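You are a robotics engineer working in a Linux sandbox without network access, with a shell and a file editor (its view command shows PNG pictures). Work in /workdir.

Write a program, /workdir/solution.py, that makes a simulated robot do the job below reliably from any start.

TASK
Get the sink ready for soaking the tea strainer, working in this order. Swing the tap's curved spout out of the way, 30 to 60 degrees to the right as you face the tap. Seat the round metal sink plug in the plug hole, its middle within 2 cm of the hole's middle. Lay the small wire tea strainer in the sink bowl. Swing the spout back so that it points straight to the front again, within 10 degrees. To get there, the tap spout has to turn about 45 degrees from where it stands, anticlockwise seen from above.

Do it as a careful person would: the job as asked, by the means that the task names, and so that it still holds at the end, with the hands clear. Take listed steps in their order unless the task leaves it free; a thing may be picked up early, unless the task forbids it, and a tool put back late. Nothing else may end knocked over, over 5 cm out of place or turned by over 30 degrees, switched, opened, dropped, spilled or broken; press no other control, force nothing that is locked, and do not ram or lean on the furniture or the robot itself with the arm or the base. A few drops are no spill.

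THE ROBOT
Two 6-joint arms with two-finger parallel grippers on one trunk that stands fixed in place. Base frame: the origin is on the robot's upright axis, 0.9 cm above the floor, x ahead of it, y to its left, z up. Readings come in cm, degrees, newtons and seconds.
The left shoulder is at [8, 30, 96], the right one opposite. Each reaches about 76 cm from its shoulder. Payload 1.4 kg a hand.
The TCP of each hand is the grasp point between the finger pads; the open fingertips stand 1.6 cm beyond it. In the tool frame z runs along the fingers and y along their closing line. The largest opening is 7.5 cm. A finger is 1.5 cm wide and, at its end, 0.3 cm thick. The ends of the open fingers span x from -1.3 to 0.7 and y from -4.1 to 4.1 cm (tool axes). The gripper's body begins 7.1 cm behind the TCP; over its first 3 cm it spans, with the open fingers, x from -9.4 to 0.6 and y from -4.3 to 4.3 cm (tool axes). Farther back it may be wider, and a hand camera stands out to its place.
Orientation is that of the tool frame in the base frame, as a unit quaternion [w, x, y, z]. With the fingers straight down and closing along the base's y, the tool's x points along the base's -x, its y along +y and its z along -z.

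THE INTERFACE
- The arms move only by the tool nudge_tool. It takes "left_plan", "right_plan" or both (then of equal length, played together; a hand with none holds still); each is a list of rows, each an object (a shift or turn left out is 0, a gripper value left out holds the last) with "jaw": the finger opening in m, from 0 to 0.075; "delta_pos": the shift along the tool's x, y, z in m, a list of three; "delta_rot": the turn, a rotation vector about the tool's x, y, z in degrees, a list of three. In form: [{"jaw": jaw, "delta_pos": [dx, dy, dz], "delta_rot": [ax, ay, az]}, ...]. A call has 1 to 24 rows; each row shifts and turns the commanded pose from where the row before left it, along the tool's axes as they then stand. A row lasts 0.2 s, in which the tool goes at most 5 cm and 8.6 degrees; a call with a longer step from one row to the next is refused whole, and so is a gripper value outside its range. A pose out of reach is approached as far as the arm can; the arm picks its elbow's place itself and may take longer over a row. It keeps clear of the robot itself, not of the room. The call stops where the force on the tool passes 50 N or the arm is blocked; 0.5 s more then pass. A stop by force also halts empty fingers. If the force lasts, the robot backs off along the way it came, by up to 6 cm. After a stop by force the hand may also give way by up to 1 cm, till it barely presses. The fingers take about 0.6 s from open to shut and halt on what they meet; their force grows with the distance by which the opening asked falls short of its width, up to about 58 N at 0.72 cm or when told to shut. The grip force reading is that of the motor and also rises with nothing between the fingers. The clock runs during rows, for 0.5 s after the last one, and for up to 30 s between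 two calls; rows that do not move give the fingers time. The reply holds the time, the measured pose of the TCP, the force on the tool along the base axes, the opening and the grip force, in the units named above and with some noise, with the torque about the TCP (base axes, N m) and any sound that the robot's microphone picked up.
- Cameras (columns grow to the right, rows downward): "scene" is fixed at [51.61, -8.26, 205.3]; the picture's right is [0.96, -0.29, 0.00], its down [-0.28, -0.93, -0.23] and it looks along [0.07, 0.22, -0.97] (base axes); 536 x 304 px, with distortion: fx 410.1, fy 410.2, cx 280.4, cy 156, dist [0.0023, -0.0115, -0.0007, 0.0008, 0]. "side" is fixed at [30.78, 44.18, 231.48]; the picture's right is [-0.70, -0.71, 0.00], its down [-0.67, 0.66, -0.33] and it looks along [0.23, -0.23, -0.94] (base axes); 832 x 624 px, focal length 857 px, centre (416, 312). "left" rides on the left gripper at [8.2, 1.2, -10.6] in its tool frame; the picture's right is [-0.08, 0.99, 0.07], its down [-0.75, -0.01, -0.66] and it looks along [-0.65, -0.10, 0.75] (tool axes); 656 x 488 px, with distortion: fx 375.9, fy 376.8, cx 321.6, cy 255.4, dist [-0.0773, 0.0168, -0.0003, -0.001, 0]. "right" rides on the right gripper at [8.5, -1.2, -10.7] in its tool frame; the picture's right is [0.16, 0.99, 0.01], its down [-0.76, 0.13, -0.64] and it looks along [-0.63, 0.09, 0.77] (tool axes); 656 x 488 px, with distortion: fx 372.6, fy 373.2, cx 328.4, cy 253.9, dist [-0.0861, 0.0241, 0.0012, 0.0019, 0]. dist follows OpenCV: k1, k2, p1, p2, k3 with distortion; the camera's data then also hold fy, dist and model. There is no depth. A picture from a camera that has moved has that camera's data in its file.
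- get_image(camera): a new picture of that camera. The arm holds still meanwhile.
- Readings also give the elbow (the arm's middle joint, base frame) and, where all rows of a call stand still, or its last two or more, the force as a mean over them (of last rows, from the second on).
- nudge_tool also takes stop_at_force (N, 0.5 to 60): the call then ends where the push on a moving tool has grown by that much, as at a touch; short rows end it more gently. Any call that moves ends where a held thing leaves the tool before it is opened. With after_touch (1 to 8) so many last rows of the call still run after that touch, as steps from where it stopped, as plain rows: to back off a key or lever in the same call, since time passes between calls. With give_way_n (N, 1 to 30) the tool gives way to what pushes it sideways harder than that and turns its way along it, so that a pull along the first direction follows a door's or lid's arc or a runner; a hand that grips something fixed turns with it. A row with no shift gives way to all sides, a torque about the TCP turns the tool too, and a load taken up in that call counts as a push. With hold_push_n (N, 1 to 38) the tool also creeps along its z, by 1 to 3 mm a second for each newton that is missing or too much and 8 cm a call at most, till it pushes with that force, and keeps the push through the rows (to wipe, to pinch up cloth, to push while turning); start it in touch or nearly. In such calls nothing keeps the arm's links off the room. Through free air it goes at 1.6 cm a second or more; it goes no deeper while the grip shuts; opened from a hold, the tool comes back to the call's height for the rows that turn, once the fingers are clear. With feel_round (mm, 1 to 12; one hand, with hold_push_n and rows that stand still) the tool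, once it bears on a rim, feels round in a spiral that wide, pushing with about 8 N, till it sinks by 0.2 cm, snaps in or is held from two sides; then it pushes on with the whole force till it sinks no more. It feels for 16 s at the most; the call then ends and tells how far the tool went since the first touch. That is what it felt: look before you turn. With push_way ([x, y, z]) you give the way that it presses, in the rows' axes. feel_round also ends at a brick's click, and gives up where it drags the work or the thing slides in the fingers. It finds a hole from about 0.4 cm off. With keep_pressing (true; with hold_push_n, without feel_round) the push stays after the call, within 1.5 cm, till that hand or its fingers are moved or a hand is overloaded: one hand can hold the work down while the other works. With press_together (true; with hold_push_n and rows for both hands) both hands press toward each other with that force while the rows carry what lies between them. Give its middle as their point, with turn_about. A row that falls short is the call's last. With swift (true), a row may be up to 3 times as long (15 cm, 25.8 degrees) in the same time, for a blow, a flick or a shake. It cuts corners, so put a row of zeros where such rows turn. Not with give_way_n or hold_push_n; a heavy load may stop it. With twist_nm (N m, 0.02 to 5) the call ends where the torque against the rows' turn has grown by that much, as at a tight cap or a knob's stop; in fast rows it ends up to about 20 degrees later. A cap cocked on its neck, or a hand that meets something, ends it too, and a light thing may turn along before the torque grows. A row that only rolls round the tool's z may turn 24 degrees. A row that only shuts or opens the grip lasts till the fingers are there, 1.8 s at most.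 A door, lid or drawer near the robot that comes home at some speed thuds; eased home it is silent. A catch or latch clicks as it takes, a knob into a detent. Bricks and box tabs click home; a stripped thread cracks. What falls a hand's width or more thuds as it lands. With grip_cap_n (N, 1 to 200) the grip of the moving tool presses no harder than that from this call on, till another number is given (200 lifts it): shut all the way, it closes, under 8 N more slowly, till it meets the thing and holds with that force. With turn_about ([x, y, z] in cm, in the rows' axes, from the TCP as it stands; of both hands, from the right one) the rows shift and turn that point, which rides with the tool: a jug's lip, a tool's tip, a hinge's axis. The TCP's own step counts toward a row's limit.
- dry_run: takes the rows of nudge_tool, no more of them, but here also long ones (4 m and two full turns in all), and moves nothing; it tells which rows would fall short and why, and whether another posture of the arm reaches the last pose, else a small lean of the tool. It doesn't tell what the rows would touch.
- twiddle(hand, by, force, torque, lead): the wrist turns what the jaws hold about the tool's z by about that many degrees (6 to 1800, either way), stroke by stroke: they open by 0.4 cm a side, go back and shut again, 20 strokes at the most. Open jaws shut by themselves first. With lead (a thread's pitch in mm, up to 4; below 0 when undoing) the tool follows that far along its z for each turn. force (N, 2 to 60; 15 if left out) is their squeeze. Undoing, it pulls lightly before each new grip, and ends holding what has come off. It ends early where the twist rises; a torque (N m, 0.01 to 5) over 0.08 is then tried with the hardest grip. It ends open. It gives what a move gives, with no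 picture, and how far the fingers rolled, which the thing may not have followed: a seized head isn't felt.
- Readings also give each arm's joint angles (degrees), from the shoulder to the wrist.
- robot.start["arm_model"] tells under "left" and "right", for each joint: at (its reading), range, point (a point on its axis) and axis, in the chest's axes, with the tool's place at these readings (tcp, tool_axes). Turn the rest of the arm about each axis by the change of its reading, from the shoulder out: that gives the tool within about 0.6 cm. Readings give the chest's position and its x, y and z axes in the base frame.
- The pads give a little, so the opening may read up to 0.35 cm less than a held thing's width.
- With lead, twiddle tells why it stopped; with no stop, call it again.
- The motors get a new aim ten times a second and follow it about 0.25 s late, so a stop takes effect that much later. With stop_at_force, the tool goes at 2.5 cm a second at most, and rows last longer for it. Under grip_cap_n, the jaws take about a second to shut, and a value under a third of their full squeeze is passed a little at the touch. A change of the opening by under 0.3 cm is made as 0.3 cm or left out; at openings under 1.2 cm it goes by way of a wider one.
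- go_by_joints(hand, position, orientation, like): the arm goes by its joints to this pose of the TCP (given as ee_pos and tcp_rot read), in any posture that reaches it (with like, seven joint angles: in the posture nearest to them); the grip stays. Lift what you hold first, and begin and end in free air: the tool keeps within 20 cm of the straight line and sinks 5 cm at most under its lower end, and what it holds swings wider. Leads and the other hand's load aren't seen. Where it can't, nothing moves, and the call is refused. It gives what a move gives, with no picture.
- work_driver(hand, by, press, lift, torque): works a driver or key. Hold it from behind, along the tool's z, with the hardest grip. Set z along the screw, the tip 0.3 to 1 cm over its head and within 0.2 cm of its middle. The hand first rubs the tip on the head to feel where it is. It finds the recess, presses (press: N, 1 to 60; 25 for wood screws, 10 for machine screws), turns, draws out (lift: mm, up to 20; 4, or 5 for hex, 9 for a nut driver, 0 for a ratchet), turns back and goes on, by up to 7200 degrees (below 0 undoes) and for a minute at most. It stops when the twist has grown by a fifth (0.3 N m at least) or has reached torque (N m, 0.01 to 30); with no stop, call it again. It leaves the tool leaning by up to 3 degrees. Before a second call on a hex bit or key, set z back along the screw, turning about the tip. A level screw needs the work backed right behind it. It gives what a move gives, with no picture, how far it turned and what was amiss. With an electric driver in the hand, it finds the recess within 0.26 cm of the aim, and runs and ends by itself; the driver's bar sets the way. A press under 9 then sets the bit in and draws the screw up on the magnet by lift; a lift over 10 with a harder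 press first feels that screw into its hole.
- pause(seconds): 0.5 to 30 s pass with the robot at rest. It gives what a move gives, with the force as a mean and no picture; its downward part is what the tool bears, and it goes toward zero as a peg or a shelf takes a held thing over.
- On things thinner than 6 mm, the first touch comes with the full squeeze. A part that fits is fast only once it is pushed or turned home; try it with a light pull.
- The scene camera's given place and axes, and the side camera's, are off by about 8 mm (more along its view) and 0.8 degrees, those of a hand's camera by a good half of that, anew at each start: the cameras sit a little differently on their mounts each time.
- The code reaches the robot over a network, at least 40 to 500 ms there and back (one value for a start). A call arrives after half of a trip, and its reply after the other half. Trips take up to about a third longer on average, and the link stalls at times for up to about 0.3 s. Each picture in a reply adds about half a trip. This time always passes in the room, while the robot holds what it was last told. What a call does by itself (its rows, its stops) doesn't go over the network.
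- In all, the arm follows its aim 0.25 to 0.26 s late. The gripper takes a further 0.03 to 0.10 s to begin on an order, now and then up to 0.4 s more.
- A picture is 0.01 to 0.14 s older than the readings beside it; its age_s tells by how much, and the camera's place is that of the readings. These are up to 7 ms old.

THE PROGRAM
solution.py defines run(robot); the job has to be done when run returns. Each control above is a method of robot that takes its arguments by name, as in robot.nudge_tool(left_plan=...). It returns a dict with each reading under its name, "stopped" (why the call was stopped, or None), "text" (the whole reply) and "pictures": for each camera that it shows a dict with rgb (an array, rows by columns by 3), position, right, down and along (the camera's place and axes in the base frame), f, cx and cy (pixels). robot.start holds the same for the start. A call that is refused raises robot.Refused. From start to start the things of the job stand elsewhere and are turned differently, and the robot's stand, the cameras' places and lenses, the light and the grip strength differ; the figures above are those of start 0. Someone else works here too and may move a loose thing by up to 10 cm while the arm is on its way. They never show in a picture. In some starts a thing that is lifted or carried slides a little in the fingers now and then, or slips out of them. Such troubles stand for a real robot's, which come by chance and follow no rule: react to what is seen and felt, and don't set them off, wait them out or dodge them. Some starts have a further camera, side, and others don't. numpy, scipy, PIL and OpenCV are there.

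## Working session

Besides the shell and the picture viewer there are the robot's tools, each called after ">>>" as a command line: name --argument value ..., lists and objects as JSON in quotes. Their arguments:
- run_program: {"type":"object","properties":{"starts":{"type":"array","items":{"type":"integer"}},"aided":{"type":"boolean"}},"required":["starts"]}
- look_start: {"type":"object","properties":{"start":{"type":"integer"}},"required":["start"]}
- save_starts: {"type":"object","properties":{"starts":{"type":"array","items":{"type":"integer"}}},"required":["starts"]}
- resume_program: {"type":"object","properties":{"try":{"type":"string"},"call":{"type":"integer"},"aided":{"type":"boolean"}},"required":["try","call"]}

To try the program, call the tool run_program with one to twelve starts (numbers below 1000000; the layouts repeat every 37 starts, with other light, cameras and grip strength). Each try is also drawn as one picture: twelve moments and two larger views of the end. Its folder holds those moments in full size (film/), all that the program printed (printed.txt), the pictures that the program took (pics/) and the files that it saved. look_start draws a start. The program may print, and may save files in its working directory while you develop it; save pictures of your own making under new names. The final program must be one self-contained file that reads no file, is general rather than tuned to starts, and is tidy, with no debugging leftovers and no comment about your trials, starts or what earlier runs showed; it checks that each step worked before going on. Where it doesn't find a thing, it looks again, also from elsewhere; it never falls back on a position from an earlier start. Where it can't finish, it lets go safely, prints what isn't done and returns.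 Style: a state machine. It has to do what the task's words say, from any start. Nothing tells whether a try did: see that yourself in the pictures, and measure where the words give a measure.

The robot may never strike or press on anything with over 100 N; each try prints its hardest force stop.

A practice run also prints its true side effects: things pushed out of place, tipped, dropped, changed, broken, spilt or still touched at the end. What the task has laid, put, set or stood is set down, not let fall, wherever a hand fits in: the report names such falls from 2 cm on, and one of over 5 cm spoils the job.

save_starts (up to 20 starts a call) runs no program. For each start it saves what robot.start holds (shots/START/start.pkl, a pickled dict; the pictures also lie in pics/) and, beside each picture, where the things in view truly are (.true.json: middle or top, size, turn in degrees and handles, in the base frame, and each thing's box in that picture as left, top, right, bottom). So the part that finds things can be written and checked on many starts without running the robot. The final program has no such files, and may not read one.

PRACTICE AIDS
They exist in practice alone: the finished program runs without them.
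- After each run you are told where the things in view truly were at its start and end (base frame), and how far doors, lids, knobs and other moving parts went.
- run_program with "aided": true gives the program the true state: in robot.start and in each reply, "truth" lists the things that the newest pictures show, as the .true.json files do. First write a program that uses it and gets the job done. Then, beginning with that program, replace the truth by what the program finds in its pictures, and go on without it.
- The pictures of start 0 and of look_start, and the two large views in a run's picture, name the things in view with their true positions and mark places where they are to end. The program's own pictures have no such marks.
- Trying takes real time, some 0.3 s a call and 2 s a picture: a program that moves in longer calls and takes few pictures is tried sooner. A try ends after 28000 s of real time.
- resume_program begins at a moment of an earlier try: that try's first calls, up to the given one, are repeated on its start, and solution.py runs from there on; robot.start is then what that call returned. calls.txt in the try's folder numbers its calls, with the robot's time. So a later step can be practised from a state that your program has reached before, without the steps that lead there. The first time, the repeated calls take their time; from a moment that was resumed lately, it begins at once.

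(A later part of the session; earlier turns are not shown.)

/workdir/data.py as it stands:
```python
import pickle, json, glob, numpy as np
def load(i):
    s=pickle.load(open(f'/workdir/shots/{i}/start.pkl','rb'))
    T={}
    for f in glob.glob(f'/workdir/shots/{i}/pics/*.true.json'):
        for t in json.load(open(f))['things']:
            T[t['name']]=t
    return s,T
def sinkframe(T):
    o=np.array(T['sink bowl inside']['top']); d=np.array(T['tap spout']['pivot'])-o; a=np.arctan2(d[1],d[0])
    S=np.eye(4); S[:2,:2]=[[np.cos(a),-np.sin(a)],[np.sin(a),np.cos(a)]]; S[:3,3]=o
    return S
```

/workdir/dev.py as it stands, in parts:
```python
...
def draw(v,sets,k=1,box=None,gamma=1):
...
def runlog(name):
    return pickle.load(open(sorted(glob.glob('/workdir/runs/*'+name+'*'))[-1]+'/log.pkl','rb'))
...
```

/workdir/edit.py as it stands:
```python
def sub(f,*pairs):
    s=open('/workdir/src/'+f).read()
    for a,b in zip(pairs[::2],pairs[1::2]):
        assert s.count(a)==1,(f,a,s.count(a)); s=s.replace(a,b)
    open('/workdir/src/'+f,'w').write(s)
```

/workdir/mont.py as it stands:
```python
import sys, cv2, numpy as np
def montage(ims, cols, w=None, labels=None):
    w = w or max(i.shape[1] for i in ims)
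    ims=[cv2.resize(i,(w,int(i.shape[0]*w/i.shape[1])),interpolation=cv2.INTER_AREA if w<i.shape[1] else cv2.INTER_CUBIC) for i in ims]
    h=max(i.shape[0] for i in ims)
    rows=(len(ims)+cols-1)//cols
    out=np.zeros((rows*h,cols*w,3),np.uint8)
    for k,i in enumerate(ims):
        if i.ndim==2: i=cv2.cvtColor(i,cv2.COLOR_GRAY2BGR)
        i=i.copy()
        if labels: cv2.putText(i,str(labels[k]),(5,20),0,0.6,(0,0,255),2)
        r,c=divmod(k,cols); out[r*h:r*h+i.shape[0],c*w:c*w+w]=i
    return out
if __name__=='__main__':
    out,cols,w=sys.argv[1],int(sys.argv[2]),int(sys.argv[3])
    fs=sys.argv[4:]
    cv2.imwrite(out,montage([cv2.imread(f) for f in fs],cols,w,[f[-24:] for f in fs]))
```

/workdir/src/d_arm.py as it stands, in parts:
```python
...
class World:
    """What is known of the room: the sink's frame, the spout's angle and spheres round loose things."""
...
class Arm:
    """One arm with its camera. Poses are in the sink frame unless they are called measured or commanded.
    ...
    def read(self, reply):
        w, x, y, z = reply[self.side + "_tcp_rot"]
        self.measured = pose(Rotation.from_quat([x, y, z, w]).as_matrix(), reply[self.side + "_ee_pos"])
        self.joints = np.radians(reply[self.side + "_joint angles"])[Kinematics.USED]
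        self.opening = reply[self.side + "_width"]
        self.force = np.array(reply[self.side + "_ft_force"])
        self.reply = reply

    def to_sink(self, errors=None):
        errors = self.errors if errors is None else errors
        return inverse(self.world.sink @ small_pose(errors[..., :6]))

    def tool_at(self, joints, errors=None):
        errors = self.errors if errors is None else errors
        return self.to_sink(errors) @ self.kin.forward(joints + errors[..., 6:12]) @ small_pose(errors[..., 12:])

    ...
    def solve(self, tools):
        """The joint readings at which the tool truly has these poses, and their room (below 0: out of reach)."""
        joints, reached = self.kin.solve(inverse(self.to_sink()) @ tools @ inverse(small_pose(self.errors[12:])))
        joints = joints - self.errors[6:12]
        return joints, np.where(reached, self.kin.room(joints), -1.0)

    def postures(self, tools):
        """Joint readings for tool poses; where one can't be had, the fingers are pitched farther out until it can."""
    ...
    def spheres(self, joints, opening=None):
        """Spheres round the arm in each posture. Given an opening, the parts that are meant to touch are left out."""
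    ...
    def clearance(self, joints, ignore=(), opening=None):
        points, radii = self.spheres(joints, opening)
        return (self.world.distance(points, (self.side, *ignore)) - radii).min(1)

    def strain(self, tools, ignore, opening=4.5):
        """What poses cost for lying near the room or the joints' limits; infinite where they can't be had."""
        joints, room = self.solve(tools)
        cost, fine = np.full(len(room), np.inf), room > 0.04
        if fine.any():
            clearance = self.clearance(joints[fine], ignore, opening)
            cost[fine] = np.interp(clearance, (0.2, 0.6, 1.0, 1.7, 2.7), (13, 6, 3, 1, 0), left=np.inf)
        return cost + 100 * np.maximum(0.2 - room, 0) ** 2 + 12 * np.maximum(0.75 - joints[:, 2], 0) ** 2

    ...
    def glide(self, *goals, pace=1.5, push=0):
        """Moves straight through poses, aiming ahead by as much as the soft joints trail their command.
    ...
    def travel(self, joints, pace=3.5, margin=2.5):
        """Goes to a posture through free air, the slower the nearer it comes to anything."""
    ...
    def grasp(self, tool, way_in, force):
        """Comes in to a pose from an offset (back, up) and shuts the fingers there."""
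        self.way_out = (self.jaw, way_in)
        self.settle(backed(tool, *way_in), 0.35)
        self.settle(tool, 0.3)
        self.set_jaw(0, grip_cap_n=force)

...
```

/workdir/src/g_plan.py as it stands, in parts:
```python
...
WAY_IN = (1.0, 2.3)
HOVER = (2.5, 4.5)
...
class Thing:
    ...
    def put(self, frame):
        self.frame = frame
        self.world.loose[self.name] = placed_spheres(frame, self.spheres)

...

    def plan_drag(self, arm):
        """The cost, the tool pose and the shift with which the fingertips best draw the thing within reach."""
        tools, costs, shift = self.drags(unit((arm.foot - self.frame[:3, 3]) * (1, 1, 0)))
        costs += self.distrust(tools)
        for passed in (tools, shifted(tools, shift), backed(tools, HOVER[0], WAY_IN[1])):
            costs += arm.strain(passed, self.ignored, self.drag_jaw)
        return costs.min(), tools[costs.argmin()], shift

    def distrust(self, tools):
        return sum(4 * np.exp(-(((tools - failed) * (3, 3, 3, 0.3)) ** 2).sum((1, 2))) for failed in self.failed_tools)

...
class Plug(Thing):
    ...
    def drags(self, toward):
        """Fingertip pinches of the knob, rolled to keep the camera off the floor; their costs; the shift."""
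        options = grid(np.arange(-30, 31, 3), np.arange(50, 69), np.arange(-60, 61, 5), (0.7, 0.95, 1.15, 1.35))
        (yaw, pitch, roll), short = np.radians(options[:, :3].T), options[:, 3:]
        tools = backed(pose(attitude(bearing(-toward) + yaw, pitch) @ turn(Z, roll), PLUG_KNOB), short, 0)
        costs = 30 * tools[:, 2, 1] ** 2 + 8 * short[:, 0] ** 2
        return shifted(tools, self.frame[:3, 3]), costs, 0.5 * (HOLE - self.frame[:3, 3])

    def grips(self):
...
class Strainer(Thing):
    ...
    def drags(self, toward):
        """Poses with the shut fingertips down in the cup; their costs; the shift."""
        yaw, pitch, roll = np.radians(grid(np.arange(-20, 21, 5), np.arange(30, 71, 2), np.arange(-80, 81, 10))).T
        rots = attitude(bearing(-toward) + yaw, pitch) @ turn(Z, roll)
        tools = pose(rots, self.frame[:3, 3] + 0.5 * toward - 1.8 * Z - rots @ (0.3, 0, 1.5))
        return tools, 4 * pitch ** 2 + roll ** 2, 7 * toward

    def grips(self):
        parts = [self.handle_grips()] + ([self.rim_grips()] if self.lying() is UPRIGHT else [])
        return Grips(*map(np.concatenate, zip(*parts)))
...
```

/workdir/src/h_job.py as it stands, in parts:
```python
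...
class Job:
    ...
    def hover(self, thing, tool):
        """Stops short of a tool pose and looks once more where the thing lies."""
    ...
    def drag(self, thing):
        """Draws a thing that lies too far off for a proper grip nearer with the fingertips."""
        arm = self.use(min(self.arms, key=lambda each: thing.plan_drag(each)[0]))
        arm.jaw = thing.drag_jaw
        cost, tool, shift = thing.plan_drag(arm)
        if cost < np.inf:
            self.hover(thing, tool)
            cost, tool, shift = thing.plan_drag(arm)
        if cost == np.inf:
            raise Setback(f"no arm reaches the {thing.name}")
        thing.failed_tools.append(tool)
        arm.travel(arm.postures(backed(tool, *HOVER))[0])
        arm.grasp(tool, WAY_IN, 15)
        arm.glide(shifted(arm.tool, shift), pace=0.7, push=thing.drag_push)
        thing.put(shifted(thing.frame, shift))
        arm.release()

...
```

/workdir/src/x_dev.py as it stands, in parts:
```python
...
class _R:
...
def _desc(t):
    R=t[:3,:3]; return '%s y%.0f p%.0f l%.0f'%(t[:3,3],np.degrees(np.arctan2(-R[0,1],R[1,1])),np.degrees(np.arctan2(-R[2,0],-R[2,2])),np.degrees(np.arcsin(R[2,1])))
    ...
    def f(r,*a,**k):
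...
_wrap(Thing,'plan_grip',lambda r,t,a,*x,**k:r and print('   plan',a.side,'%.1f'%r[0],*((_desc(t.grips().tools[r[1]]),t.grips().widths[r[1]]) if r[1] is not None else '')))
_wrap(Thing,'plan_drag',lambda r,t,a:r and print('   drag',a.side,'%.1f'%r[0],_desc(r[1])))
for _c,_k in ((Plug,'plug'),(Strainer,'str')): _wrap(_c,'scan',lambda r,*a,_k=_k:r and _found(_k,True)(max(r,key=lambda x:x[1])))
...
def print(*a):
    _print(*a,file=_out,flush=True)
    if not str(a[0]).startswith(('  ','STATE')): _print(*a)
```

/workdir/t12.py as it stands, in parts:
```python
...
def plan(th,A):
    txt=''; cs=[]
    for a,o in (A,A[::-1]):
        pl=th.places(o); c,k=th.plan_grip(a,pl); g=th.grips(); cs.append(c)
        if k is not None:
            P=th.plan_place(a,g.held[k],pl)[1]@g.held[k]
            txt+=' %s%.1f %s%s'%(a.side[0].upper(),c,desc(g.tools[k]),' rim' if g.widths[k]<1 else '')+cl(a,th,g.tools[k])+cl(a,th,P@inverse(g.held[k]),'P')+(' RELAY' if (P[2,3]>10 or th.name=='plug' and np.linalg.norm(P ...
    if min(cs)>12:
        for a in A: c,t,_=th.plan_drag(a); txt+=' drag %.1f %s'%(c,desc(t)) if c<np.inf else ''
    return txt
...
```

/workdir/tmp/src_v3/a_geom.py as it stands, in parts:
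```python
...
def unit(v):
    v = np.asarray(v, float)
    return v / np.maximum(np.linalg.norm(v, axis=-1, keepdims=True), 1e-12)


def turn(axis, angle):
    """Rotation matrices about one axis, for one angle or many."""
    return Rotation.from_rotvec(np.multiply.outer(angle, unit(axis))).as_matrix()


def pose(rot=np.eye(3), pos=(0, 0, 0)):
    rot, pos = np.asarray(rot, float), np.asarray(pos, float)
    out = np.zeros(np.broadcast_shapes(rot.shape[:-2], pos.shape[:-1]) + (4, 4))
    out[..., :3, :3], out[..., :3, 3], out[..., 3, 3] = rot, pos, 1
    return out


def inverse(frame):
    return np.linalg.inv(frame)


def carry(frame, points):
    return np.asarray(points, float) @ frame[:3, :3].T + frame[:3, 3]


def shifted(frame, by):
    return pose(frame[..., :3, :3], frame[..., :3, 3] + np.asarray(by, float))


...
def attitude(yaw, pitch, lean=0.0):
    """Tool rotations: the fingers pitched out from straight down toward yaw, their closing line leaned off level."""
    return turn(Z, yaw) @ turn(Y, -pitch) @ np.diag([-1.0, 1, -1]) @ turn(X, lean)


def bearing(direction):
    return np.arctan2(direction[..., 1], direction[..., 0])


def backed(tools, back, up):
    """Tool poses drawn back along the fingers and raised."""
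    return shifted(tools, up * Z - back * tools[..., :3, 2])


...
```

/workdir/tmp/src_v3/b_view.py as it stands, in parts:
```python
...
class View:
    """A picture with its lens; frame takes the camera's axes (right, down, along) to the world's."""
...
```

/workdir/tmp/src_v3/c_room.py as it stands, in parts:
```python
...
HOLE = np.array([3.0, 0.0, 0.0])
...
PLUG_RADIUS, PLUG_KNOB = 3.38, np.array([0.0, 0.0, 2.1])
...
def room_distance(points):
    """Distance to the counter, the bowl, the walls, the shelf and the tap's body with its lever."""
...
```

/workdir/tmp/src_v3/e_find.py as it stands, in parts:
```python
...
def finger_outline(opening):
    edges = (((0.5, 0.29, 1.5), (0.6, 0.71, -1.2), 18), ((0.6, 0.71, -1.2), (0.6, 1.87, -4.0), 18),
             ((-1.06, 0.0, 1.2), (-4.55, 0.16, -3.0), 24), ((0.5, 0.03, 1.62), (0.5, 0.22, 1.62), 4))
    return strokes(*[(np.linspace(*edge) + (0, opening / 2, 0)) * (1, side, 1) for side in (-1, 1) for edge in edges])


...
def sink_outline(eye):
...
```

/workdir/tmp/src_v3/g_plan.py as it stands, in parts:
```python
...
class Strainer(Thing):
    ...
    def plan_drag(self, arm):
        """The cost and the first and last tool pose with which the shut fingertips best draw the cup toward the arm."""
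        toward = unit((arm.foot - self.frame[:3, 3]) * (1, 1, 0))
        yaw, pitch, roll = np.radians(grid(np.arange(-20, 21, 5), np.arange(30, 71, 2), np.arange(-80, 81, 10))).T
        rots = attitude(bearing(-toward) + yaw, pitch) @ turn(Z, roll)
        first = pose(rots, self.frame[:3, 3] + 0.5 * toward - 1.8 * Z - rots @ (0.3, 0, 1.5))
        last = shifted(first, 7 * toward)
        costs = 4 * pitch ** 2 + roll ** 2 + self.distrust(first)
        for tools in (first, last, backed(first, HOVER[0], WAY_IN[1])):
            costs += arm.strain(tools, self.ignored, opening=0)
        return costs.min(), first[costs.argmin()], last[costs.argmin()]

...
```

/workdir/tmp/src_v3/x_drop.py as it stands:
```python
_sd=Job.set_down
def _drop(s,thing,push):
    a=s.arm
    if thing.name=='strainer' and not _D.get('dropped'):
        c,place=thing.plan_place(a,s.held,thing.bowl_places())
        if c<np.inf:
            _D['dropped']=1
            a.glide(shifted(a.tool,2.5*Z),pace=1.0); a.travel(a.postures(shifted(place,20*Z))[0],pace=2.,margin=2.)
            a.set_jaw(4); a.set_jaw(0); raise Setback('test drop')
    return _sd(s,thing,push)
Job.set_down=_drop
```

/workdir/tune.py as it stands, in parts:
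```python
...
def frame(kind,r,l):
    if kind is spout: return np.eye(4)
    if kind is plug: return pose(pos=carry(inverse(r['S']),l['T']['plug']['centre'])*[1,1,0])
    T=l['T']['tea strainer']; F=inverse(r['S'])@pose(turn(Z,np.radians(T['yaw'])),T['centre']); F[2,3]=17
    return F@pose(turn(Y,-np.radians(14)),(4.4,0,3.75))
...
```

>>> run_program --starts '[2001,2038,2075,2112,2149]' --aided true

```text
start 2001: the program ran to its end; ended at 253 s after 99 calls; force stops 0; side effects: none; picture: runs/026_start2001/film.png
truly, at the start (base frame, cm): tap spout middle [75.1, -56.3, 117.6], turned to 0.0 degrees (shut 0.0, open 60.0); plug middle [79.6, -33.9, 74.7], turned 170.0 degrees; kitchen sink plug hole top [66.7, -46.6, 73.4], turned -139.0 degrees; tea strainer middle [32.2, -72.9, 92.7], turned -98.0 degrees; sink bowl inside top [64.8, -44.4, 73.4], turned -139.0 degrees; sponge middle [16.8, -68.8, 92.0]; dish brush middle [10.2, -81.0, 92.4], turned -55.0 degrees; washing-up liquid bottle middle [35.2, -88.0, 100.3], turned 172.0 degrees; bottle cap middle [35.2, -88.0, 109.7], turned 172.0 degrees
truly, at the end (base frame, cm): tap spout middle [74.9, -56.4, 117.6], turned to 1.6 degrees (shut 0.0, open 60.0); plug middle [66.2, -46.6, 74.7], turned -162.0 degrees; kitchen sink plug hole top [66.7, -46.6, 73.4], turned -139.0 degrees; tea strainer middle [61.3, -35.1, 75.8], turned 30.0 degrees; sink bowl inside top [64.8, -44.4, 73.4], turned -139.0 degrees
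truly, parts that move: tap spout turns from 0 (shut) to 60 (open) degrees: 0 at the start, -0.1 to 44.5 on the way, 1.6 at the end; tap lever turns from 0 (shut) to 40 (open) degrees: 0 at the start, 0 to 0 on the way, 0 at the end; left sink unit sink cupboard door turns from 0 (shut) to 94 (open) degrees: 0 at the start, 0 to 0 on the way, 0 at the end; top sink unit drawer slides from 0 (shut) to 475 (open) mm: 0 at the start, 0 to 0 on the way, 0 at the end; right sink unit sink cupboard door turns from 0 (shut) to 94 (open) degrees: 0 at the start, 0 to 0 on the way, 0 at the end
Setback in drag_plug: no arm reaches the plug
Done.

start 2038: the program ran to its end; ended at 271 s after 104 calls; force stops 0; side effects: none; picture: runs/026_start2038/film.png
truly, at the start (base frame, cm): tap spout middle [75.1, -56.3, 117.6], turned to 0.0 degrees (shut 0.0, open 60.0); plug middle [79.6, -33.9, 74.7], turned 170.0 degrees; kitchen sink plug hole top [66.7, -46.6, 73.4], turned -139.0 degrees; tea strainer middle [32.2, -72.9, 92.7], turned -98.0 degrees; sink bowl inside top [64.8, -44.4, 73.4], turned -139.0 degrees; sponge middle [16.8, -68.8, 92.0]; dish brush middle [10.2, -81.0, 92.4], turned -55.0 degrees; washing-up liquid bottle middle [35.2, -88.0, 100.3], turned 172.0 degrees; bottle cap middle [35.2, -88.0, 109.7], turned 172.0 degrees
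truly, at the end (base frame, cm): tap spout middle [74.8, -56.5, 117.6], turned to 2.8 degrees (shut 0.0, open 60.0); plug middle [66.7, -46.7, 74.9], turned -158.0 degrees; kitchen sink plug hole top [66.7, -46.6, 73.4], turned -139.0 degrees; tea strainer middle [58.4, -55.2, 75.8], turned -49.0 degrees; sink bowl inside top [64.8, -44.4, 73.4], turned -139.0 degrees
truly, parts that move: tap spout turns from 0 (shut) to 60 (open) degrees: 0 at the start, 0 to 43.8 on the way, 2.8 at the end; tap lever turns from 0 (shut) to 40 (open) degrees: 0 at the start, 0 to 0 on the way, 0 at the end; left sink unit sink cupboard door turns from 0 (shut) to 94 (open) degrees: 0 at the start, 0 to 0 on the way, 0 at the end; right sink unit sink cupboard door turns from 0 (shut) to 94 (open) degrees: 0 at the start, 0 to 0 on the way, 0 at the end
Setback in lay_strainer: the right arm was stopped: stopped in row 5 (right hand): the held thing left the tool; the commanded pose is now the measured one
Done.

start 2075: the program ran to its end; ended at 212 s after 87 calls; force stops 0; side effects: none; picture: runs/026_start2075/film.png
truly, at the start (base frame, cm): tap spout middle [75.1, -56.3, 117.6], turned to 0.0 degrees (shut 0.0, open 60.0); plug middle [79.6, -33.9, 74.7], turned 170.0 degrees; kitchen sink plug hole top [66.7, -46.6, 73.4], turned -139.0 degrees; tea strainer middle [32.2, -72.9, 92.7], turned -98.0 degrees; sink bowl inside top [64.8, -44.4, 73.4], turned -139.0 degrees; sponge middle [16.8, -68.8, 92.0]; washing-up liquid bottle middle [35.2, -88.0, 100.3], turned 172.0 degrees; bottle cap middle [35.2, -88.0, 109.7], turned 172.0 degrees
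truly, at the end (base frame, cm): tap spout middle [75.0, -56.3, 117.6], turned to 0.8 degrees (shut 0.0, open 60.0); plug middle [66.7, -46.5, 74.8], turned -153.0 degrees; kitchen sink plug hole top [66.7, -46.6, 73.4], turned -139.0 degrees; tea strainer middle [57.7, -55.7, 75.8], turned -39.0 degrees; sink bowl inside top [64.8, -44.4, 73.4], turned -139.0 degrees
truly, parts that move: tap spout turns from 0 (shut) to 60 (open) degrees: 0 at the start, -0.1 to 45 on the way, 0.8 at the end; tap lever turns from 0 (shut) to 40 (open) degrees: 0 at the start, 0 to 0 on the way, 0 at the end; left sink unit sink cupboard door turns from 0 (shut) to 94 (open) degrees: 0 at the start, 0 to 0 on the way, 0 at the end; right sink unit sink cupboard door turns from 0 (shut) to 94 (open) degrees: 0 at the start, 0 to 0 on the way, 0 at the end
Done.

start 2112: the program ran to its end; ended at 252 s after 87 calls; force stops 0; side effects: none; picture: runs/026_start2112/film.png
truly, at the start (base frame, cm): tap spout middle [75.1, -56.3, 117.6], turned to 0.0 degrees (shut 0.0, open 60.0); plug middle [79.6, -33.9, 74.7], turned 170.0 degrees; kitchen sink plug hole top [66.7, -46.6, 73.4], turned -139.0 degrees; tea strainer middle [32.2, -72.9, 92.7], turned -98.0 degrees; sink bowl inside top [64.8, -44.4, 73.4], turned -139.0 degrees; sponge middle [16.8, -68.8, 92.0]; dish brush middle [10.2, -81.0, 92.4], turned -55.0 degrees; washing-up liquid bottle middle [35.2, -88.0, 100.3], turned 172.0 degrees; bottle cap middle [35.2, -88.0, 109.7], turned 172.0 degrees
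truly, at the end (base frame, cm): tap spout middle [72.4, -61.5, 117.6], turned to 44.5 degrees (shut 0.0, open 60.0); plug middle [80.3, -34.2, 74.7], turned 170.0 degrees; kitchen sink plug hole top [66.7, -46.6, 73.4], turned -139.0 degrees; tea strainer middle [32.2, -72.9, 92.7], turned -98.0 degrees; sink bowl inside top [64.8, -44.4, 73.4], turned -139.0 degrees
truly, parts that move: tap spout turns from 0 (shut) to 60 (open) degrees: 0 at the start, -0.1 to 44.5 on the way, 44.5 at the end; tap lever turns from 0 (shut) to 40 (open) degrees: 0 at the start, 0 to 0 on the way, 0 at the end; left sink unit sink cupboard door turns from 0 (shut) to 94 (open) degrees: 0 at the start, 0 to 0 on the way, 0 at the end
Setback in drag_plug: no arm reaches the plug
Setback in drag_plug: the right arm was stopped: stopped in row 6 (right hand): the held thing left the tool; the commanded pose is now the measured one
Setback in drag_plug: the right arm was stopped: stopped in row 5 (right hand): the held thing left the tool; the commanded pose is now the measured one
Setback in drag_plug: no arm reaches the plug
Setback in drag_plug: no arm reaches the plug
Setback in drag_plug: no arm reaches the plug
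Setback in drag_plug: no arm reaches the plug
Setback in drag_plug: no arm reaches the plug
Setback in drag_plug: no arm reaches the plug
Setback in drag_plug: no arm reaches the plug
Not done: seating the plug; laying the strainer in the bowl; swinging the spout back.

start 2149: the program ran to its end; ended at 245 s after 97 calls; force stops 0; side effects: none; picture: runs/026_start2149/film.png
truly, at the start (base frame, cm): tap spout middle [75.1, -56.3, 117.6], turned to 0.0 degrees (shut 0.0, open 60.0); plug middle [79.6, -33.9, 74.7], turned 170.0 degrees; kitchen sink plug hole top [66.7, -46.6, 73.4], turned -139.0 degrees; tea strainer middle [32.2, -72.9, 92.7], turned -98.0 degrees; sink bowl inside top [64.8, -44.4, 73.4], turned -139.0 degrees; sponge middle [16.8, -68.8, 92.0]; dish brush middle [10.2, -81.0, 92.4], turned -55.0 degrees; washing-up liquid bottle middle [35.2, -88.0, 100.3], turned 172.0 degrees; bottle cap middle [35.2, -88.0, 109.7], turned 172.0 degrees
truly, at the end (base frame, cm): tap spout middle [74.9, -56.4, 117.6], turned to 1.3 degrees (shut 0.0, open 60.0); plug middle [66.2, -46.4, 74.7], turned 142.0 degrees; kitchen sink plug hole top [66.7, -46.6, 73.4], turned -139.0 degrees; tea strainer middle [58.7, -38.6, 75.8], turned 42.0 degrees; sink bowl inside top [64.8, -44.4, 73.4], turned -139.0 degrees
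truly, parts that move: tap spout turns from 0 (shut) to 60 (open) degrees: 0 at the start, -0.8 to 45.1 on the way, 1.3 at the end; tap lever turns from 0 (shut) to 40 (open) degrees: 0 at the start, 0 to 0 on the way, 0 at the end; left sink unit sink cupboard door turns from 0 (shut) to 94 (open) degrees: 0 at the start, 0 to 0 on the way, 0 at the end; right sink unit sink cupboard door turns from 0 (shut) to 94 (open) degrees: 0 at the start, 0 to 0 on the way, 0 at the end
Done.
```

```bash
cd /workdir; for s in 2001 2038 2075 2112 2149; do echo == $s; awk '/STATE drag_plug/{on=1} /STATE find_plug/{on=0} on' runs/026_start$s/trace.txt | grep "FOUND\|set_jaw\|glide\|drag right\|settle" | awk '/settle/{l=$0;next} /drag right/{d=$0;next} /set_jaw/{print d; print l} {print}' | cut -c1-135 | sed 's/array//; s/  */ /g'; done
```

```text
== 2001
 FOUND plug 0.69 [ 1.8 17.6 0. ] truth (([ 1.8, 18.1, -0.1]), 0)
 drag right 39.1 [ 1.4 16.4 2.7] y103 p48 l-47
 settle r t97 [ 1.5 16.7 3.4] y102 p49 l-48 lag [-0.8 0.4 -1.8] F [ 4. -1. 0.] w 3.55 0.1 cl0.8 
 set_jaw r t100 [ 1.5 16.7 3.2] y103 p49 l-48 lag [-0.8 0.4 -1.7] F [ 1. -1. 1.] w 1.76 10.8 cl0.7 
 glide r t103 [2.1 8.9 4.4] y102 p51 l-50 lag [-0.7 -0.8 -0.6] F [ 9. -0. -3.] w 0.83 13.0 cl2.2 
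== 2038
 FOUND plug 0.57 [ 2. 17.6 0. ] truth (([ 1.8, 18.1, -0.1]), 0)
 drag right 33.7 [ 1.6 16.6 2.6] y90 p55 l-39
 settle r t79 [ 1.9 16.9 3.3] y90 p56 l-40 lag [-1. 0.2 -2.5] F [ 2. -1. 2.] w 3.43 0.0 cl0.0 
 set_jaw r t82 [ 1.9 16.9 3. ] y90 p56 l-41 lag [-1.1 0.2 -2.1] F [ 1. -1. 1.] w 2.1 14.8 cl-0.0 
 glide r t85 [2.2 8.1 2.8] y90 p57 l-40 lag [ 0.1 -0.2 0.6] F [ 7. -1. -3.] w 2.09 14.3 cl1.6 
== 2075
 FOUND plug 0.53 [ 1.9 17.5 0. ] truth (([ 1.8, 18.1, -0.1]), 0)
 drag right 36.8 [ 1.5 16.4 2.7] y97 p53 l-44
 settle r t67 [ 2. 16.4 3.2] y96 p54 l-45 lag [-0.7 1.4 -1.8] F [ 3. -1. 2.] w 3.38 0.0 cl0.6 
 set_jaw r t69 [ 1.6 16.6 2.8] y96 p54 l-45 lag [-0.6 1. -1.4] F [ 2. -3. 0.] w 1.77 9.7 cl0.4 
 glide r t73 [1.8 8.1 2.8] y97 p54 l-45 lag [ 0.1 -0.4 0.7] F [ 9. -1. -4.] w 1.74 8.6 cl1.6 
== 2112
 FOUND plug 0.58 [ 1.8 17.5 0. ] truth (([ 1.8, 18.1, -0.1]), 0)
 drag right 39.0 [ 1.4 16.4 2.7] y97 p53 l-44
 settle r t101 [ 1.6 16.7 3.2] y96 p54 l-45 lag [-1. 0.4 -1.6] F [ 3. -1. 1.] w 3.54 0.0 cl0.5 
 set_jaw r t104 [ 1.4 16.6 3. ] y97 p54 l-44 lag [-0.8 0.3 -1.4] F [ 4. -1. 0.] w 2.03 11.7 cl0.5 
 glide r t106 [ 1.2 13.5 1.9] y98 p53 l-43 lag [0. 0. 0.] F [ 1. 0. -0.] w 0.0 42.4 cl0.6 stopped in row 6 (right hand): the held
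 FOUND plug 0.58 [ 2. 17.7 0. ] truth (([ 1.9, 17.7, -0.1]), 0)
 drag right 45.9 [ 1.6 16.6 2.7] y109 p43 l-50
 settle r t134 [ 1.9 17. 3.4] y108 p45 l-52 lag [-2. 0.7 -4.3] F [ 9. -2. 2.] w 3.54 0.1 cl0.3 
 set_jaw r t137 [ 1.8 16.8 3. ] y108 p44 l-52 lag [-1.8 0.7 -3.9] F [ 2. -1. 3.] w 1.74 12.1 cl0.3 
 glide r t139 [ 1.7 14.1 2.5] y108 p44 l-51 lag [0. 0. 0.] F [0. 0. 0.] w 0.0 42.4 cl0.7 stopped in row 5 (right hand): the held t
== 2149
 FOUND plug 0.65 [ 2. 17.5 0. ] truth (([ 1.8, 18.1, -0.1]), 0)
 drag right 35.3 [ 1.5 16.4 2.7] y91 p54 l-39
 settle r t74 [ 1.8 16.7 3.3] y90 p56 l-41 lag [-1.1 0.5 -2.5] F [ 5. -0. 0.] w 3.54 0.0 cl0.6 
 set_jaw r t77 [ 1.6 16.6 2.9] y91 p55 l-40 lag [-0.8 0.4 -2.1] F [ 3. -0. 1.] w 2.02 14.1 cl0.6 
 glide r t80 [1.9 8. 2.8] y91 p56 l-40 lag [ 0. -0.4 0.7] F [ 6. -1. -2.] w 2.0 12.5 cl1.6 
```

```bash
cd /workdir && export OMP_NUM_THREADS=1 OPENBLAS_NUM_THREADS=1 && cat > t30.py <<'E'
from dev import *
import dev; dev.fit_camera=lambda p,c,o:c
class F: pass
s,T=load(3); f=F(); f.start=s
for d in sorted(glob.glob('runs/02[356]_start2001')+glob.glob('runs/026_start2[01][3714]*')):
    L=pickle.load(open(d+'/log.pkl','rb')); M=pickle.load(open(d+'/moves.pkl','rb'))
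    l=[x for x in L if x['tag'] in('drag_plug','take_plug')][0]; w=World(); w.sink=l['sink']; a=Arm(f,'right',w); a.errors=l['err']; a.camera=l['cam']
    E=a.to_sink()@l['S']; out=''
    print(d[5:],'true rim/plug in est frame',carry(E,(-17.3,-1.6,17.3))-(-17.3,-1.6,17.3),carry(E,(1.8,18.1,0))-(1.8,18.1,0),'dq',np.degrees(l['err'][6:12]),'hand',l['err'][12:15])
    rows=[]
    for m in M:
        t=a.tool_at(m['q'])[0]
        if t[2,3]<5.2 and t[1,3]>15.8:
            p,r=a.spheres(m['q'],3.4); p=p[0]; D=room_distance(p)-r; Dt=room_distance(carry(inverse(E),p))-r
            rows.append('%.1f/%.1f/c%.1f%s'%(D[:22].min(),Dt[:22].min(),D[40:44].min(),'L' if 'leant' in m['text'] else ''))
    print('    ',*rows[:22:1 if len(rows)<9 else 2])
E
python t30.py
```

```text
023_start2001 true rim/plug in est frame [-0.48 -0.56  0.49] [-0.55 -0.53  0.45] dq [-0.01  0.33 -0.04 -1.7   0.34  2.08] hand [0.2  0.27 0.02]
     0.5/0.5/c1.2 0.2/0.3/c1.0 0.8/0.8/c2.3 1.5/1.6/c1.2 1.4/1.4/c1.2 1.4/1.6/c1.1
025_start2001 true rim/plug in est frame [-0.21 -0.82  0.4 ] [-0.07 -0.96  0.39] dq [ 0.16  0.27 -0.02 -1.45 -0.07  1.79] hand [0.1  0.21 0.05]
     0.5/0.2/c1.7 0.2/-0.2/c1.7 0.4/0.2/c2.5L 0.9/0.6/c0.7 0.6/0.3/c0.7 1.2/0.9/c2.0 0.4/0.5/c1.4L 0.3/0.4/c1.5L 0.3/0.4/c1.4L 2.2/2.3/c3.3 0.8/0.6/c1.1
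026_start2001 true rim/plug in est frame [ 0.1  -0.51  0.15] [ 0.1  -0.65  0.  ] dq [-0.2   0.79  0.21  5.46  0.99 -1.11] hand [0.09 0.04 0.27]
    
026_start2038 true rim/plug in est frame [-0.33 -0.81  0.34] [-0.31 -0.84  0.32] dq [ 0.02  0.3  -0.04 -1.74  0.25  2.08] hand [0.03 0.21 0.18]
     0.5/0.1/c2.2 0.5/0.4/c2.1 0.8/0.7/c2.3 0.0/-0.3/c2.3 -0.0/-0.4/c2.0
026_start2075 true rim/plug in est frame [-0.42 -0.62  0.2 ] [-0.44 -0.66  0.13] dq [-0.05  0.15 -0.05 -1.67  0.06  1.89] hand [-0.01  0.25 -0.02]
     1.0/0.9/c2.1 1.0/1.0/c2.2 0.9/0.9/c2.1 0.6/0.6/c1.9 0.4/0.4/c1.6
026_start2112 true rim/plug in est frame [ 0.17 -0.32 -0.3 ] [ 0.2  -0.46 -0.43] dq [-0.34  0.84  0.22  5.29  1.42  0.13] hand [0.03 0.22 0.26]
    
026_start2149 true rim/plug in est frame [-0.31 -0.62  0.27] [-0.37 -0.59  0.24] dq [-0.01  0.17 -0.03 -1.5   0.11  2.02] hand [ 0.09  0.12 -0.1 ]
     1.0/0.9/c2.2 0.7/0.7/c2.1 0.6/0.6/c2.0 0.6/0.5/c1.9 0.6/0.6/c1.7
```

```bash
cd /workdir && export OMP_NUM_THREADS=1 OPENBLAS_NUM_THREADS=1 && cat > t31.py <<'E'
from dev import *
import dev; dev.fit_camera=lambda p,c,o:c
class F: pass
s,T=load(3); w=World(); w.sink=S=sinkframe(T); f=F(); f.start=s; a=Arm(f,'right',w); w.spout=.8
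p=Plug(w); p.put(pose(pos=(1.8,18.1,0))); c,t,sh=p.plan_drag(a); print(t)
for sh in ((0,0),(-2,0),(-3,0),(-4,0),(-6,0),(-2,-2),(-3,-3),(-2,-5),(-2,-8)):
    q,room=a.solve(shifted(t,(*sh,0))[None]); pts,r=a.spheres(q,2.); D=(room_distance(pts)-r)[0]; print(sh,room,D.min().round(2),D.argmin(),np.degrees(q).round())
E
python t31.py
```

```text
[[ 0.62 -0.72  0.31  1.51]
 [-0.54 -0.11  0.84 17.3 ]
 [-0.57 -0.68 -0.45  2.53]
 [ 0.    0.    0.    1.  ]]
(0, 0) [0.21] 0.75 16 [[ -6.  90.  27.   2.  66. -63.]]
(-2, 0) [0.5] 0.25 15 [[ -4.  83.  44.  -7.  68. -62.]]
(-3, 0) [0.6] -0.44 14 [[ -4.  80.  50. -10.  68. -62.]]
(-4, 0) [0.68] -1.35 13 [[ -3.  78.  54. -13.  69. -61.]]
(-6, 0) [0.77] -3.25 13 [[ -1.  74.  62. -18.  70. -61.]]
(-2, -2) [0.67] 0.44 14 [[ -6.  78.  54. -12.  66. -63.]]
(-3, -3) [0.77] -0.51 13 [[ -6.  74.  62. -17.  66. -63.]]
(-2, -5) [0.79] 0.39 13 [[ -8.  73.  65. -18.  64. -64.]]
(-2, -8) [0.86] 0.28 13 [[-11.  69.  74. -22.  62. -66.]]
```

```bash
cd /workdir && export OMP_NUM_THREADS=1 OPENBLAS_NUM_THREADS=1 && python - <<'E'
from edit import sub
sub('d_arm.py','def strain(self, tools, ignore, opening=4.5):','def strain(self, tools, ignore, opening=4.5, slack=0.0):',
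'clearance = self.clearance(joints[fine], ignore, opening)\n','clearance = self.clearance(joints[fine], ignore, opening) + slack\n')
s=open('src/g_plan.py').read()
a=s.index('    def plan_drag(self, arm):'); b=s.index('    def distrust(')
s=s[:a]+'''    def plan_drag(self, arm):
        """The cost and the tool poses of the best way to draw the thing within reach with the fingertips."""
        way, costs = self.drags(unit((arm.foot - self.frame[:3, 3]) * (1, 1, 0)))
        costs += self.distrust(way[0])
        for tools in (backed(way[0], HOVER[0], WAY_IN[1]), way[0], way[-1]):
            costs += arm.strain(tools, self.ignored, self.drag_jaw, slack=0.3)
        return costs.min(), [tools[costs.argmin()] for tools in way]

'''+s[b:]
open('src/g_plan.py','w').write(s)
sub('g_plan.py','''"""Fingertip pinches of the knob, rolled to keep the camera off the floor; their costs; the shift."""''',
'''"""Pinches of the knob, rolled to keep the camera off the floor, that shove it sideways and then pull."""''',
'''        tools = backed(pose(attitude(bearing(-toward) + yaw, pitch) @ turn(Z, roll), PLUG_KNOB), short, 0)
        costs = 30 * tools[:, 2, 1] ** 2 + 8 * short[:, 0] ** 2
        return shifted(tools, self.frame[:3, 3]), costs, 0.5 * (HOLE - self.frame[:3, 3])
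''','''        rots = attitude(bearing(-toward) + yaw, pitch) @ turn(Z, roll)
        first = backed(pose(rots, self.frame[:3, 3] + PLUG_KNOB), short, 0)
        sideways = unit(rots[:, :, 1] * (1, 1, 0) * (rots[:, :, 1] @ toward)[:, None])
        way = [first, shifted(first, 2 * sideways + 0.4 * Z), shifted(first, (HOLE - self.frame[:3, 3]) / 2)]
        return way, 30 * rots[:, 2, 1] ** 2 + 8 * short[:, 0] ** 2
''','''"""Poses with the shut fingertips down in the cup; their costs; the shift."""''','''"""Pulls with the shut fingertips down in the cup."""''',
'''        tools = pose(rots, self.frame[:3, 3] + 0.5 * toward - 1.8 * Z - rots @ (0.3, 0, 1.5))
        return tools, 4 * pitch ** 2 + roll ** 2, 7 * toward
''','''        first = pose(rots, self.frame[:3, 3] + 0.5 * toward - 1.8 * Z - rots @ (0.3, 0, 1.5))
        return [first, shifted(first, 7 * toward)], 4 * pitch ** 2 + roll ** 2
''')
sub('h_job.py','''        cost, tool, shift = thing.plan_drag(arm)
        if cost < np.inf:
            self.hover(thing, tool)
            cost, tool, shift = thing.plan_drag(arm)
''','''        cost, way = thing.plan_drag(arm)
        if cost < np.inf:
            self.hover(thing, way[0])
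            cost, way = thing.plan_drag(arm)
''','''        thing.failed_tools.append(tool)
        arm.travel(arm.postures(backed(tool, *HOVER))[0])
        arm.grasp(tool, WAY_IN, 15)
        arm.glide(shifted(arm.tool, shift), pace=0.7, push=thing.drag_push)
        thing.put(shifted(thing.frame, shift))
''','''        thing.failed_tools.append(way[0])
        arm.travel(arm.postures(backed(way[0], *HOVER))[0])
        arm.grasp(way[0], WAY_IN, 15)
        shifts = [(tool - way[0])[:3, 3] for tool in way[1:]]
        arm.glide(*shifted(arm.tool, shifts), pace=0.7, push=thing.drag_push)
        thing.put(shifted(thing.frame, shifts[-1]))
''')
sub('x_dev.py',"'%.1f'%r[0],_desc(r[1])))","'%.1f'%r[0],_desc(r[1][0])))")
sub('x_drop.py','def _drop(s,thing,push):','def _drop(s,thing):','_sd(s,thing,push)','_sd(s,thing)')
E
sed -i "s/c,t,_=th.plan_drag(a);/c,(t,*_)=th.plan_drag(a);/" t12.py
./build.sh x_dev && echo built && python t12.py 3 19 23
```

```text
built
 3 sw 0.0 | drag 24.6 p62 l-39 | R0.7 p25 l0
19 sw 0.0 | L0.0 p12 l0 | drag 4.0 p54 l31
23 sw 0.0 | L0.0 p12 l0 | L8.9 p50 l0 G[40:0.7]
```

>>> run_program --starts '[2112,2186,2223,2260,2297]' --aided true

```text
start 2112: the program ran to its end; ended at 253 s after 89 calls; force stops 0; side effects: none; picture: runs/027_start2112/film.png
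truly, at the start (base frame, cm): tap spout middle [75.1, -56.3, 117.6], turned to 0.0 degrees (shut 0.0, open 60.0); plug middle [79.6, -33.9, 74.7], turned 170.0 degrees; kitchen sink plug hole top [66.7, -46.6, 73.4], turned -139.0 degrees; tea strainer middle [32.2, -72.9, 92.7], turned -98.0 degrees; sink bowl inside top [64.8, -44.4, 73.4], turned -139.0 degrees; sponge middle [16.8, -68.8, 92.0]; dish brush middle [10.2, -81.0, 92.4], turned -55.0 degrees; washing-up liquid bottle middle [35.2, -88.0, 100.3], turned 172.0 degrees; bottle cap middle [35.2, -88.0, 109.7], turned 172.0 degrees
truly, at the end (base frame, cm): tap spout middle [72.4, -61.5, 117.6], turned to 44.7 degrees (shut 0.0, open 60.0); plug middle [80.1, -34.3, 74.7], turned -175.0 degrees; kitchen sink plug hole top [66.7, -46.6, 73.4], turned -139.0 degrees; tea strainer middle [32.2, -72.9, 92.7], turned -98.0 degrees; sink bowl inside top [64.8, -44.4, 73.4], turned -139.0 degrees
truly, parts that move: tap spout turns from 0 (shut) to 60 (open) degrees: 0 at the start, -0.1 to 44.7 on the way, 44.7 at the end; tap lever turns from 0 (shut) to 40 (open) degrees: 0 at the start, 0 to 0 on the way, 0 at the end; left sink unit sink cupboard door turns from 0 (shut) to 94 (open) degrees: 0 at the start, 0 to 0 on the way, 0 at the end
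Setback in drag_plug: the right arm was stopped: stopped in row 5 (right hand): the held thing left the tool; the commanded pose is now the measured one
Setback in drag_plug: the right arm was stopped: stopped in row 4 (right hand): the held thing left the tool; the commanded pose is now the measured one
Setback in drag_plug: no arm reaches the plug
Setback in drag_plug: no arm reaches the plug
Setback in drag_plug: no arm reaches the plug
Setback in drag_plug: no arm reaches the plug
Setback in drag_plug: no arm reaches the plug
Setback in drag_plug: no arm reaches the plug
Setback in drag_plug: no arm reaches the plug
Setback in drag_plug: no arm reaches the plug
Not done: seating the plug; laying the strainer in the bowl; swinging the spout back.

start 2186: the program ran to its end; ended at 240 s after 93 calls; force stops 0; side effects: none; picture: runs/027_start2186/film.png
truly, at the start (base frame, cm): tap spout middle [75.1, -56.3, 117.6], turned to 0.0 degrees (shut 0.0, open 60.0); plug middle [79.6, -33.9, 74.7], turned 170.0 degrees; kitchen sink plug hole top [66.7, -46.6, 73.4], turned -139.0 degrees; tea strainer middle [32.2, -72.9, 92.7], turned -98.0 degrees; sink bowl inside top [64.8, -44.4, 73.4], turned -139.0 degrees; sponge middle [16.8, -68.8, 92.0]; dish brush middle [10.2, -81.0, 92.4], turned -55.0 degrees; washing-up liquid bottle middle [35.2, -88.0, 100.3], turned 172.0 degrees; bottle cap middle [35.2, -88.0, 109.7], turned 172.0 degrees
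truly, at the end (base frame, cm): tap spout middle [74.9, -56.4, 117.6], turned to 1.3 degrees (shut 0.0, open 60.0); plug middle [65.7, -46.3, 74.7], turned 141.0 degrees; kitchen sink plug hole top [66.7, -46.6, 73.4], turned -139.0 degrees; tea strainer middle [57.9, -55.0, 75.8], turned -48.0 degrees; sink bowl inside top [64.8, -44.4, 73.4], turned -139.0 degrees
truly, parts that move: tap spout turns from 0 (shut) to 60 (open) degrees: 0 at the start, -1.2 to 45.6 on the way, 1.3 at the end; tap lever turns from 0 (shut) to 40 (open) degrees: 0 at the start, 0 to 0 on the way, 0 at the end; left sink unit sink cupboard door turns from 0 (shut) to 94 (open) degrees: 0 at the start, 0 to 0 on the way, 0 at the end; right sink unit sink cupboard door turns from 0 (shut) to 94 (open) degrees: 0 at the start, 0 to 0 on the way, 0 at the end
Done.

start 2223: the program ran to its end; ended at 233 s after 93 calls; force stops 0; side effects: none; picture: runs/027_start2223/film.png
truly, at the start (base frame, cm): tap spout middle [75.1, -56.3, 117.6], turned to 0.0 degrees (shut 0.0, open 60.0); plug middle [79.6, -33.9, 74.7], turned 170.0 degrees; kitchen sink plug hole top [66.7, -46.6, 73.4], turned -139.0 degrees; tea strainer middle [32.2, -72.9, 92.7], turned -98.0 degrees; sink bowl inside top [64.8, -44.4, 73.4], turned -139.0 degrees; sponge middle [16.8, -68.8, 92.0]; dish brush middle [10.2, -81.0, 92.4], turned -55.0 degrees; washing-up liquid bottle middle [35.2, -88.0, 100.3], turned 172.0 degrees; bottle cap middle [35.2, -88.0, 109.7], turned 172.0 degrees
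truly, at the end (base frame, cm): tap spout middle [75.0, -56.3, 117.6], turned to 0.5 degrees (shut 0.0, open 60.0); plug middle [66.4, -46.6, 74.8], turned 157.0 degrees; kitchen sink plug hole top [66.7, -46.6, 73.4], turned -139.0 degrees; tea strainer middle [62.9, -35.9, 75.8], turned 21.0 degrees; sink bowl inside top [64.8, -44.4, 73.4], turned -139.0 degrees
truly, parts that move: tap spout turns from 0 (shut) to 60 (open) degrees: 0 at the start, 0 to 44.6 on the way, 0.5 at the end; tap lever turns from 0 (shut) to 40 (open) degrees: 0 at the start, 0 to 0 on the way, 0 at the end; left sink unit sink cupboard door turns from 0 (shut) to 94 (open) degrees: 0 at the start, 0 to 0 on the way, 0 at the end; top sink unit drawer slides from 0 (shut) to 475 (open) mm: 0 at the start, 0 to 0 on the way, 0 at the end
Setback in drag_plug: the right arm was stopped: stopped in row 16 (right hand): the held thing left the tool; the commanded pose is now the measured one
Done.

start 2260: the program ran to its end; ended at 257 s after 92 calls; force stops 0; side effects: none; picture: runs/027_start2260/film.png
truly, at the start (base frame, cm): tap spout middle [75.1, -56.3, 117.6], turned to 0.0 degrees (shut 0.0, open 60.0); plug middle [79.6, -33.9, 74.7], turned 170.0 degrees; kitchen sink plug hole top [66.7, -46.6, 73.4], turned -139.0 degrees; tea strainer middle [32.2, -72.9, 92.7], turned -98.0 degrees; sink bowl inside top [64.8, -44.4, 73.4], turned -139.0 degrees; sponge middle [16.8, -68.8, 92.0]; dish brush middle [10.2, -81.0, 92.4], turned -55.0 degrees; washing-up liquid bottle middle [35.2, -88.0, 100.3], turned 172.0 degrees; bottle cap middle [35.2, -88.0, 109.7], turned 172.0 degrees
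truly, at the end (base frame, cm): tap spout middle [74.9, -56.4, 117.6], turned to 1.1 degrees (shut 0.0, open 60.0); plug middle [66.5, -46.5, 74.9], turned 152.0 degrees; kitchen sink plug hole top [66.7, -46.6, 73.4], turned -139.0 degrees; tea strainer middle [57.2, -56.0, 75.8], turned -59.0 degrees; sink bowl inside top [64.8, -44.4, 73.4], turned -139.0 degrees
truly, parts that move: tap spout turns from 0 (shut) to 60 (open) degrees: 0 at the start, -0.6 to 44.3 on the way, 1.1 at the end; tap lever turns from 0 (shut) to 40 (open) degrees: 0 at the start, 0 to 0 on the way, 0 at the end; left sink unit sink cupboard door turns from 0 (shut) to 94 (open) degrees: 0 at the start, 0 to 0 on the way, 0 at the end; right sink unit sink cupboard door turns from 0 (shut) to 94 (open) degrees: 0 at the start, 0 to 0 on the way, 0 at the end
Done.

start 2297: the program ran to its end; ended at 226 s after 90 calls; force stops 0; side effects: none; picture: runs/027_start2297/film.png
truly, at the start (base frame, cm): tap spout middle [75.1, -56.3, 117.6], turned to 0.0 degrees (shut 0.0, open 60.0); plug middle [79.6, -33.9, 74.7], turned 170.0 degrees; kitchen sink plug hole top [66.7, -46.6, 73.4], turned -139.0 degrees; tea strainer middle [32.2, -72.9, 92.7], turned -98.0 degrees; sink bowl inside top [64.8, -44.4, 73.4], turned -139.0 degrees; sponge middle [16.8, -68.8, 92.0]; washing-up liquid bottle middle [35.2, -88.0, 100.3], turned 172.0 degrees; bottle cap middle [35.2, -88.0, 109.7], turned 172.0 degrees
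truly, at the end (base frame, cm): tap spout middle [74.9, -56.4, 117.6], turned to 1.8 degrees (shut 0.0, open 60.0); plug middle [66.4, -46.9, 74.8], turned -156.0 degrees; kitchen sink plug hole top [66.7, -46.6, 73.4], turned -139.0 degrees; tea strainer middle [57.6, -55.5, 75.8], turned -39.0 degrees; sink bowl inside top [64.8, -44.4, 73.4], turned -139.0 degrees
truly, parts that move: tap spout turns from 0 (shut) to 60 (open) degrees: 0 at the start, -0.2 to 45.4 on the way, 1.8 at the end; tap lever turns from 0 (shut) to 40 (open) degrees: 0 at the start, 0 to 0 on the way, 0 at the end; left sink unit sink cupboard door turns from 0 (shut) to 94 (open) degrees: 0 at the start, 0 to 0 on the way, 0 at the end; right sink unit sink cupboard door turns from 0 (shut) to 94 (open) degrees: 0 at the start, 0 to 0 on the way, 0 at the end
Done.
```

```bash
cd /workdir && export OMP_NUM_THREADS=1 OPENBLAS_NUM_THREADS=1; for s in 2112 2223 2260; do echo == $s; awk '/STATE drag_plug/{on=1} /STATE find_plug/{on=0} on' runs/027_start$s/trace.txt | grep "FOUND\|set_jaw\|glide\|drag right\|settle" | awk '/settle/{l=$0;next} /drag right/{d=$0;next} /set_jaw/{print d; print l} {print}' | cut -c1-135 | sed 's/array//; s/  */ /g'; done; grep -c leant runs/027_*/trace.txt; python - <<'E'
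from dev import *
ims=[]
for nm in ('027_start2112','027_start2260'):
    l=[x for x in runlog(nm) if x['tag']=='drag_plug'][0]; v=View(l['pic']); v.frame=l['true']@l['cam']; eye=v.frame[:3,3]
    ims.append(draw(v,[(sink_outline(eye)[::3],(0,255,0)),(carry(l['true'],finger_outline(l['w'])[:,:3]),(0,0,255))],1,None,.8)); print(eye,l['cam'][:3,3])
cv2.imwrite('tmp/m.png',montage(ims,2))
E
```

```text
== 2112
 FOUND plug 0.50 [ 1.8 17.5 0. ] truth (([ 1.8, 18.1, -0.1]), 0)
 drag right 32.3 [ 1.4 16.6 2.6] y91 p55 l-39
 settle r t71 [ 1.6 16.9 3.3] y90 p57 l-41 lag [-1. 0.3 -1.9] F [ 6. -1. -1.] w 3.54 0.0 cl0.6 
 set_jaw r t74 [ 1.5 16.7 3.4] y90 p56 l-40 lag [-0.8 0.4 -2. ] F [-6. 1. 2.] w 1.97 14.8 cl0.9 
 glide r t76 [-0.3 16. 3.2] y90 p55 l-39 lag [0. 0. 0.] F [ 0. 0. -0.] w 0.0 8.1 cl0.4 stopped in row 5 (right hand): the held t
 FOUND plug 0.54 [ 1.9 17.6 0. ] truth (([ 1.7, 18. , -0.1]), 0)
 drag right 35.5 [ 1.6 16.6 2.6] y103 p48 l-47
 settle r t103 [ 1.8 16.9 3.3] y102 p49 l-48 lag [-1.6 0. -3.9] F [-6. 0. 5.] w 3.28 0.1 cl0.6 
 set_jaw r t106 [ 1.7 17.1 3.5] y103 p50 l-49 lag [-1.7 -0.1 -4.1] F [-4. 0. 4.] w 1.45 9.5 cl0.5 
 glide r t107 [ 0.3 16. 3.6] y101 p49 l-49 lag [0. 0. 0.] F [ 0. -1. -1.] w 0.0 42.2 cl0.5 stopped in row 4 (right hand): the hel
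== 2223
 FOUND plug 0.66 [ 1.8 17.5 0. ] truth (([ 1.8, 18.1, -0.1]), 0)
 drag right 34.9 [ 1.4 16.4 2.7] y97 p53 l-44
 settle r t70 [ 1.5 16.6 3.2] y97 p54 l-44 lag [-1.4 0.4 -2.9] F [-1. 0. 2.] w 3.25 0.0 cl0.7 
 set_jaw r t72 [ 1.4 16.5 3. ] y97 p53 l-44 lag [-1.3 0.4 -2.7] F [ 4. -1. 2.] w 1.98 11.9 cl0.7 
 glide r t77 [0.9 8.5 1.5] y98 p52 l-43 lag [0. 0. 0.] F [ 2. -0. 0.] w 0.0 21.8 cl0.6 stopped in row 16 (right hand): the held th
== 2260
 FOUND plug 0.55 [ 1.9 17.5 0. ] truth (([ 1.8, 18.1, -0.1]), 0)
 drag right 33.2 [ 1.5 16.6 2.6] y95 p52 l-43
 settle r t80 [ 1.7 16.8 3.3] y94 p52 l-44 lag [-1. 0.4 -1.8] F [ 5. -2. -0.] w 3.29 0.1 cl0.4 
 set_jaw r t82 [ 1.4 16.6 3. ] y95 p51 l-42 lag [-0.6 0.4 -1.5] F [ 2. -0. 0.] w 1.99 11.7 cl0.7 
 glide r t87 [2.2 8.8 4.6] y94 p54 l-45 lag [-0.8 -0.6 -1. ] F [ 6. 0. -2.] w 0.85 24.0 cl2.1 the right forearm leant on somethin
runs/027_start2112/trace.txt:2
runs/027_start2186/trace.txt:1
runs/027_start2223/trace.txt:0
runs/027_start2260/trace.txt:1
runs/027_start2297/trace.txt:1
[1.87 2.63 9.1 ] [ 7.17 -0.45 -9.92]
[1.61 2.6  9.09] [ 7.89 -0.73 -9.88]
```

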